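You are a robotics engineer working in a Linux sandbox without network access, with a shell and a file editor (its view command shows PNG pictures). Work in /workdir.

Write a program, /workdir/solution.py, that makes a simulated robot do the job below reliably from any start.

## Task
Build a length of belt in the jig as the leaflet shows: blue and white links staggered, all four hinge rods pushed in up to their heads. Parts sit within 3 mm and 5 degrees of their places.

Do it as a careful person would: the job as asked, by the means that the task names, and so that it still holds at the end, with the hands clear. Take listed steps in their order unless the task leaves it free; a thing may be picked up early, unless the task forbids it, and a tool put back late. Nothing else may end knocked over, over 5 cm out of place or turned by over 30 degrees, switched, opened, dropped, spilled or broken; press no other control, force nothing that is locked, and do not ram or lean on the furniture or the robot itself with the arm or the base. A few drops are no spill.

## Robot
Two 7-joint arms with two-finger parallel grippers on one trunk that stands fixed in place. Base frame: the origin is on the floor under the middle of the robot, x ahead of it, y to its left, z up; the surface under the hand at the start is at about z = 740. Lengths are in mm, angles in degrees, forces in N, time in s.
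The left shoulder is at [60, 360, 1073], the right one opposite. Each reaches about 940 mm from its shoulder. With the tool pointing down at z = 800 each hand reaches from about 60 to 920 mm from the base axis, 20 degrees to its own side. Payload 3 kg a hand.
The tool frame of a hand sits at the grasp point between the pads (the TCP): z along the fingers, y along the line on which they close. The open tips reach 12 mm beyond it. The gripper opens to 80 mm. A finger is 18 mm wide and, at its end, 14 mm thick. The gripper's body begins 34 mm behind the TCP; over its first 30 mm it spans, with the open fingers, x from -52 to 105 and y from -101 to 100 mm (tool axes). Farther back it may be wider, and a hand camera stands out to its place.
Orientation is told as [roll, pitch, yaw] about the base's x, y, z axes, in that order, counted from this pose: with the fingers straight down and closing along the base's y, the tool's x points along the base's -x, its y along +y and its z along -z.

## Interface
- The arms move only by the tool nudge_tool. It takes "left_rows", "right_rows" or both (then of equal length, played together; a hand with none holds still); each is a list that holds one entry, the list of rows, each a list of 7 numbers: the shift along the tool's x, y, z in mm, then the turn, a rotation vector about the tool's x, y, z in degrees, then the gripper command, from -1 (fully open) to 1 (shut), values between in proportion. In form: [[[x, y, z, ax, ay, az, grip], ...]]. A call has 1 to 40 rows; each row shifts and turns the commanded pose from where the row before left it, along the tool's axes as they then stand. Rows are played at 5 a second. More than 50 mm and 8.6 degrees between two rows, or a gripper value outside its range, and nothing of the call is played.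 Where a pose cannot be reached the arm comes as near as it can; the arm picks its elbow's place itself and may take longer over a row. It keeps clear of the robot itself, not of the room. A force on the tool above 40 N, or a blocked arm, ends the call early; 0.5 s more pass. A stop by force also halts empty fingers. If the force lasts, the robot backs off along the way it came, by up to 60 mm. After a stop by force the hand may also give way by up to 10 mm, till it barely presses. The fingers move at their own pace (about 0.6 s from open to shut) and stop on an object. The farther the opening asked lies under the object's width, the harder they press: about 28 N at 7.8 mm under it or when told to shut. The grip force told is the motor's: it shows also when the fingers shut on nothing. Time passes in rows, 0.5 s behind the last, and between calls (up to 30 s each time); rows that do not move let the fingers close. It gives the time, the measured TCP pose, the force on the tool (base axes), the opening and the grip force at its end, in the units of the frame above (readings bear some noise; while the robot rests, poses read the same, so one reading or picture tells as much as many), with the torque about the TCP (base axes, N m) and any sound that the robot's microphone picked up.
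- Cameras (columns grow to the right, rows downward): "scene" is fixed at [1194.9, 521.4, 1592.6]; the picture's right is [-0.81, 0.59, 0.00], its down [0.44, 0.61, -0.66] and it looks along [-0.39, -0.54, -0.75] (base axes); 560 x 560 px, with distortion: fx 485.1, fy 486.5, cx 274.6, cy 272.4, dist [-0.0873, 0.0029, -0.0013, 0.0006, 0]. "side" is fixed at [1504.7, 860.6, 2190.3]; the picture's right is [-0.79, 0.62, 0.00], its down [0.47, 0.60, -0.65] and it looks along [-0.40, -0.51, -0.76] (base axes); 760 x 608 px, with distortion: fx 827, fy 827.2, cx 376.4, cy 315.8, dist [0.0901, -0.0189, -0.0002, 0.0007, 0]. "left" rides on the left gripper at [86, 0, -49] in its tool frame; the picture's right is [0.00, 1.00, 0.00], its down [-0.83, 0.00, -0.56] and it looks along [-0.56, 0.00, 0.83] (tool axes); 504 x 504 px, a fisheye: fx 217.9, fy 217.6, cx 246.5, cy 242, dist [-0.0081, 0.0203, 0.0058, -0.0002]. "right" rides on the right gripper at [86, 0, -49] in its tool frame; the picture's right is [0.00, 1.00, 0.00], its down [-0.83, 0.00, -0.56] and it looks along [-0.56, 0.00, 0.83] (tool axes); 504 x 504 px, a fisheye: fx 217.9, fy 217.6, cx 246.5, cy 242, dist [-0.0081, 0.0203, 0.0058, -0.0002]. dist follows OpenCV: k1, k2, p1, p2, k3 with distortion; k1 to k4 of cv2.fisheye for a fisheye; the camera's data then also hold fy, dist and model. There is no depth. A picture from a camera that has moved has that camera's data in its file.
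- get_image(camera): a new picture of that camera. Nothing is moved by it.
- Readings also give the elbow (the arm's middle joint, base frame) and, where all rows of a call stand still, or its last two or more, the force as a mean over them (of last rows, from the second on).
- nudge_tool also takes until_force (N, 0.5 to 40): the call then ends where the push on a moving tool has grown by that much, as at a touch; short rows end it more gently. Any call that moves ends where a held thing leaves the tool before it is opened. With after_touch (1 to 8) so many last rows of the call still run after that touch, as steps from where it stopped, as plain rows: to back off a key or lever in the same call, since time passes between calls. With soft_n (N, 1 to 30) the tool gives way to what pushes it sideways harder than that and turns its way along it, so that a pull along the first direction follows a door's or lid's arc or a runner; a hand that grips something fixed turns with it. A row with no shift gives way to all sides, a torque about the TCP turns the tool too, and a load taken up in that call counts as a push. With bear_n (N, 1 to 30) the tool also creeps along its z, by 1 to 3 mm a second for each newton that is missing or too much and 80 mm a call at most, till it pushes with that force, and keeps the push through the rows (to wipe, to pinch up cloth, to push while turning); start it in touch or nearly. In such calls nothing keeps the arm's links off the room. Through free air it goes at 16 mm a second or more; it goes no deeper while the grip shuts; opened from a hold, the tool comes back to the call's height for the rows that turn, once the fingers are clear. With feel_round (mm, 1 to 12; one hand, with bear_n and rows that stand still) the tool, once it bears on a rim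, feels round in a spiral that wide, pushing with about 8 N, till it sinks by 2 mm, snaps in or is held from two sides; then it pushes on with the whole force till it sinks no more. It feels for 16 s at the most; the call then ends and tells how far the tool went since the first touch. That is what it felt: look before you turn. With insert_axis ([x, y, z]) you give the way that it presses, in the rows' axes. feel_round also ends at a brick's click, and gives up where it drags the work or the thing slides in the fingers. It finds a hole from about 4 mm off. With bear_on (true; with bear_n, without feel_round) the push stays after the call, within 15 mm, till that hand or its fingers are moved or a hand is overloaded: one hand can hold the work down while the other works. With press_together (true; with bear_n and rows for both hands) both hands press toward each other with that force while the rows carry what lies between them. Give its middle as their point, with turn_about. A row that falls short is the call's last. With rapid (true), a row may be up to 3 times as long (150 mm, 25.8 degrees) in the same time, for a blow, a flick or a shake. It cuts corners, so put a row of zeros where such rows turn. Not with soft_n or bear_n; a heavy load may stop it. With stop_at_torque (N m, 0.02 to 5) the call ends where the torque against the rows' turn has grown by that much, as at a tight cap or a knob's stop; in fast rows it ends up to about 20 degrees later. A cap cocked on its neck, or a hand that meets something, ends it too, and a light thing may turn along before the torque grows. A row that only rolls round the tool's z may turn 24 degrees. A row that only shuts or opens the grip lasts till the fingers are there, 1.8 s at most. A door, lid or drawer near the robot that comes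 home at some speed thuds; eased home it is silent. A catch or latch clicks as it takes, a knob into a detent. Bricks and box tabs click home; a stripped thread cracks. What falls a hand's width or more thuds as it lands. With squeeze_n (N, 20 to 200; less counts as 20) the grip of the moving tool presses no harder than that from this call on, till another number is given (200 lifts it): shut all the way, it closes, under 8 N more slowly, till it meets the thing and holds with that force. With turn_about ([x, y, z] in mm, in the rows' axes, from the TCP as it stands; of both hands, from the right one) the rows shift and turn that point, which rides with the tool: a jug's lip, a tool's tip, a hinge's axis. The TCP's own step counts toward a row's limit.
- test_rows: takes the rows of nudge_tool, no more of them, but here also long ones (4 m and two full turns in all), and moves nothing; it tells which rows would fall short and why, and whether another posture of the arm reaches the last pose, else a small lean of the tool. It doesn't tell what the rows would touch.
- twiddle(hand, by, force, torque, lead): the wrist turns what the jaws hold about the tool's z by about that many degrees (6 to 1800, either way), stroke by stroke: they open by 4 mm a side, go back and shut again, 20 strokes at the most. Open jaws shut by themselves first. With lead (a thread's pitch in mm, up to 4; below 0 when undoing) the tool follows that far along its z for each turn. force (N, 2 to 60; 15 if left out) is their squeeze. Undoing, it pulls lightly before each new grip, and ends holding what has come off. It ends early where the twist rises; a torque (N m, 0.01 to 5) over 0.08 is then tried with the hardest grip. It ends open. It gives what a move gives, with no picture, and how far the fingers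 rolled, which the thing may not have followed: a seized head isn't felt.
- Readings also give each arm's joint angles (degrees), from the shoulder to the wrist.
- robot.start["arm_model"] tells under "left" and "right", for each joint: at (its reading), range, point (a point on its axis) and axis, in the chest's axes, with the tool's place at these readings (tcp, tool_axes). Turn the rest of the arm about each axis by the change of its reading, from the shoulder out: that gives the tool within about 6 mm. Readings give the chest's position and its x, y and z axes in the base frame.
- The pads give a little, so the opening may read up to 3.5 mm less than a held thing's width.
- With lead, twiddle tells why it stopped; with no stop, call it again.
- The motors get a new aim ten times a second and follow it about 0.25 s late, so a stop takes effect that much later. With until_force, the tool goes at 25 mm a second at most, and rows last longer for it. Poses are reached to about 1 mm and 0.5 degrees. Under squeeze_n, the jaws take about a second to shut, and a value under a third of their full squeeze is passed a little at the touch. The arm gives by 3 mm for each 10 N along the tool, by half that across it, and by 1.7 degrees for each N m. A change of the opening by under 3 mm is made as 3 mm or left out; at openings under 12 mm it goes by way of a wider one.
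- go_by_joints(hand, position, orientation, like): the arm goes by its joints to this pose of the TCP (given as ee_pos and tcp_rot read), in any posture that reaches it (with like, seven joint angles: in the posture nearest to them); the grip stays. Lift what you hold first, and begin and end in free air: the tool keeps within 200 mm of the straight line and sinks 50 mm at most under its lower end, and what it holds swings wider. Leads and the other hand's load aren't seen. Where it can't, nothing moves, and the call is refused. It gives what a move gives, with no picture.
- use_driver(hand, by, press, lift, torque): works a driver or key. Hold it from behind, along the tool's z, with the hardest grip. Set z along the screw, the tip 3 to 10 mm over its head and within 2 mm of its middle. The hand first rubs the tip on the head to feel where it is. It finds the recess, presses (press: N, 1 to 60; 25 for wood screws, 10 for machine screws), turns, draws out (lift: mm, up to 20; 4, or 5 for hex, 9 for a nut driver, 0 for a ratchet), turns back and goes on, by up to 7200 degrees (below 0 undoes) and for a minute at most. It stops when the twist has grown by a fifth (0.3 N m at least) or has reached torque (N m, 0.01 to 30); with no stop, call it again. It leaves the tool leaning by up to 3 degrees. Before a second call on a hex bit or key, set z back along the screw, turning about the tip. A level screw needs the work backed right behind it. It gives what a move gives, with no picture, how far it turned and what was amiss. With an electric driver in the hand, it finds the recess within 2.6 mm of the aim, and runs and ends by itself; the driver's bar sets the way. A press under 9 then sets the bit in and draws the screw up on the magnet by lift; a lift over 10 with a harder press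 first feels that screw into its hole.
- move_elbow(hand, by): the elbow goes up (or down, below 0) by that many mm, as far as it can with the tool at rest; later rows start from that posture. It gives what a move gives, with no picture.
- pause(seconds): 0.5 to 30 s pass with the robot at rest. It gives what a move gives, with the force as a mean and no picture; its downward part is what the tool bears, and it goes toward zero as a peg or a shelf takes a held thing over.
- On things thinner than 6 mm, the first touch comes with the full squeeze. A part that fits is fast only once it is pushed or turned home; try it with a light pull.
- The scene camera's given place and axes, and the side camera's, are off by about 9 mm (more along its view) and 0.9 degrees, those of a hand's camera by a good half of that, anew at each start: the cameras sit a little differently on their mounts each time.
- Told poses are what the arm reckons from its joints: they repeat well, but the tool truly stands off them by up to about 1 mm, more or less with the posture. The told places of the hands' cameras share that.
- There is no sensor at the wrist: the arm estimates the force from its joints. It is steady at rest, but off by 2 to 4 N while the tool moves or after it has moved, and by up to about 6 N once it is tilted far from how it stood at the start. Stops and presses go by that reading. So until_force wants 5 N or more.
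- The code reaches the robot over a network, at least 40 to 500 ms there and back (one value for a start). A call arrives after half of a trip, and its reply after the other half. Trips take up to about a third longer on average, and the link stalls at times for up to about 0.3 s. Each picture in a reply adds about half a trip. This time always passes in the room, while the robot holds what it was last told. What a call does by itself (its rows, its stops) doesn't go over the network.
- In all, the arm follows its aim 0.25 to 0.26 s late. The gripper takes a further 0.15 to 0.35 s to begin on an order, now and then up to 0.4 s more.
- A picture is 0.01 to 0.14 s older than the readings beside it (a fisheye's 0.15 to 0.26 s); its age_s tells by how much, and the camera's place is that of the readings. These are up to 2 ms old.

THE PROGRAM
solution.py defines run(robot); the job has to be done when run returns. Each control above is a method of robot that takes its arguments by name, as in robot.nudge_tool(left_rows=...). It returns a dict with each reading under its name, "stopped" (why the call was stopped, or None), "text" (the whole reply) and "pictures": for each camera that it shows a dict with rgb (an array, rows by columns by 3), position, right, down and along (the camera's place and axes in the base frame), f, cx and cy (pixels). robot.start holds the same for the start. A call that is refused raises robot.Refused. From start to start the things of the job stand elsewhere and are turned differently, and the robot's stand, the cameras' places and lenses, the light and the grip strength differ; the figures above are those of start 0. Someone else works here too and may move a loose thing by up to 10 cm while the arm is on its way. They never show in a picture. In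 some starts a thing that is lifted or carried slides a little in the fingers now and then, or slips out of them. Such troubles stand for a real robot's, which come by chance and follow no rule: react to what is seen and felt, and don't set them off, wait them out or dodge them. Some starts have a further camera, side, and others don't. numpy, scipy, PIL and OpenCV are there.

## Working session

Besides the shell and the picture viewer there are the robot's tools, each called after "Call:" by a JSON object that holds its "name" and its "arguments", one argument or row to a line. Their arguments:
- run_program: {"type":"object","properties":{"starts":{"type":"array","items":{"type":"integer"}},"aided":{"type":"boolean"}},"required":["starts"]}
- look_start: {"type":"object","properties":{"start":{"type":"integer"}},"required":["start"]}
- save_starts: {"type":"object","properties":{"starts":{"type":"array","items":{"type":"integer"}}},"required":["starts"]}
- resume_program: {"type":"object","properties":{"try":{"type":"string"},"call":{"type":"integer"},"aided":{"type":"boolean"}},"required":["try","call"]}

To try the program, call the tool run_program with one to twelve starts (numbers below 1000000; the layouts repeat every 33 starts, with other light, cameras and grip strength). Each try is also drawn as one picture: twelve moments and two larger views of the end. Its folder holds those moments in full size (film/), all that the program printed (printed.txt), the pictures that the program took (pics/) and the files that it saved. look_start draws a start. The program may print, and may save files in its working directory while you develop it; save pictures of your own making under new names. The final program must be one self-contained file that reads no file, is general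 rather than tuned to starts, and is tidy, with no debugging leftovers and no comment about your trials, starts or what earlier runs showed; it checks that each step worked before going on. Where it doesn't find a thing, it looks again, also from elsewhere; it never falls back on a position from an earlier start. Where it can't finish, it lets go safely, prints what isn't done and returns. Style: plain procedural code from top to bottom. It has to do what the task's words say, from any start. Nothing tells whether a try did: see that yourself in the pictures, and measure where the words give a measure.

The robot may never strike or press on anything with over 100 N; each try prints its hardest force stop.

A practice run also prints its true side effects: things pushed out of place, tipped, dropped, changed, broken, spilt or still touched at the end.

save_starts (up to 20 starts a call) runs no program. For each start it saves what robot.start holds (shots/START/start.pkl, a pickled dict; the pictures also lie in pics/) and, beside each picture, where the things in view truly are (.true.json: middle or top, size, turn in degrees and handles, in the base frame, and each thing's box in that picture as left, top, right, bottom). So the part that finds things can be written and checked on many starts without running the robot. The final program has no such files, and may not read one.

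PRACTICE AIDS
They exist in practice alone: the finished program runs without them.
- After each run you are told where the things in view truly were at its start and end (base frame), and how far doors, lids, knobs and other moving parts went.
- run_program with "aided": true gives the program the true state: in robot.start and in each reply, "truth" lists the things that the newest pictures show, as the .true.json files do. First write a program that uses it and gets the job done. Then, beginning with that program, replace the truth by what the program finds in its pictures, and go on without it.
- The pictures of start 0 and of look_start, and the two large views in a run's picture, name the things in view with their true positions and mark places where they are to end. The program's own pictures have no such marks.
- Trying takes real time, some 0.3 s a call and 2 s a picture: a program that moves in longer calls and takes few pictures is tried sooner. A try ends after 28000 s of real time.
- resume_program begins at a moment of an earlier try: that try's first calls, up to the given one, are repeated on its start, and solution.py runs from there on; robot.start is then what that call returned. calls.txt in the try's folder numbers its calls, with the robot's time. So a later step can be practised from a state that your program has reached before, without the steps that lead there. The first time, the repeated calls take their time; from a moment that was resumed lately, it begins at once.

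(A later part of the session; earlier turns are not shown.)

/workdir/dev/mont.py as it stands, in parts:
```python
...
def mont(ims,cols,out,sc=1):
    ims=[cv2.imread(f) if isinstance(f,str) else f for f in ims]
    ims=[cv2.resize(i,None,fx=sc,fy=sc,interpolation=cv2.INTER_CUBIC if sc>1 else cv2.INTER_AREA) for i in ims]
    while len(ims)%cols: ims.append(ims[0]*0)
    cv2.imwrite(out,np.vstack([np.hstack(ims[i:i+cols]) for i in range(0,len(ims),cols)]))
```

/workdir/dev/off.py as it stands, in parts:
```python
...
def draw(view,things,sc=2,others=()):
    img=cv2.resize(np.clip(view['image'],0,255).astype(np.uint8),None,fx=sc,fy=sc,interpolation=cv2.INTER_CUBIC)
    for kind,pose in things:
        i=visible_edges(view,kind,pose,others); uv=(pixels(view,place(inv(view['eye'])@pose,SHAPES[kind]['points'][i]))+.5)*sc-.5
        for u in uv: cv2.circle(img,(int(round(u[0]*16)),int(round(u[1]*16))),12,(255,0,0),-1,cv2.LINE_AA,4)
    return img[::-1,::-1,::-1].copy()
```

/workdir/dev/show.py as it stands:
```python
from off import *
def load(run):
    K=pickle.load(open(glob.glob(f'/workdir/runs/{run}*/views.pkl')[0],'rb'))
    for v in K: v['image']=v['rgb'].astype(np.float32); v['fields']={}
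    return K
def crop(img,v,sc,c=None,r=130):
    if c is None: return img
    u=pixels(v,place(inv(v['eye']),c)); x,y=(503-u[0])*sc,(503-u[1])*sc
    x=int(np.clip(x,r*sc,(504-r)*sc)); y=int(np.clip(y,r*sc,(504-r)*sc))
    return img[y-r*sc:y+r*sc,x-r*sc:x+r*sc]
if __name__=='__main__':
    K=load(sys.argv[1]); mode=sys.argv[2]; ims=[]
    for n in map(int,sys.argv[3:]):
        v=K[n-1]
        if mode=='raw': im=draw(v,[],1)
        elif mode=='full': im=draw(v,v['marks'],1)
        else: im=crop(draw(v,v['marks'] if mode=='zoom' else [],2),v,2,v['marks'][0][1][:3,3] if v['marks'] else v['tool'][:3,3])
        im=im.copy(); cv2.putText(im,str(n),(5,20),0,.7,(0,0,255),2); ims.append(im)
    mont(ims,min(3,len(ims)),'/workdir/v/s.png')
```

```bash
cd /workdir/dev; python3 - <<'E'
from show import *
K=load('013_start112'); ims=[]
for mode in (0,1):
  for n in (26,27,28):
    v=K[n-1]; m=[x for x in v['marks'] if x[0]=='blue']
    ims.append(crop(draw(v,m if mode else [],2),v,2,m[0][1][:3,3]).copy())
mont(ims,3,'/workdir/v/s.png')
E
```

```text
(no output)
```

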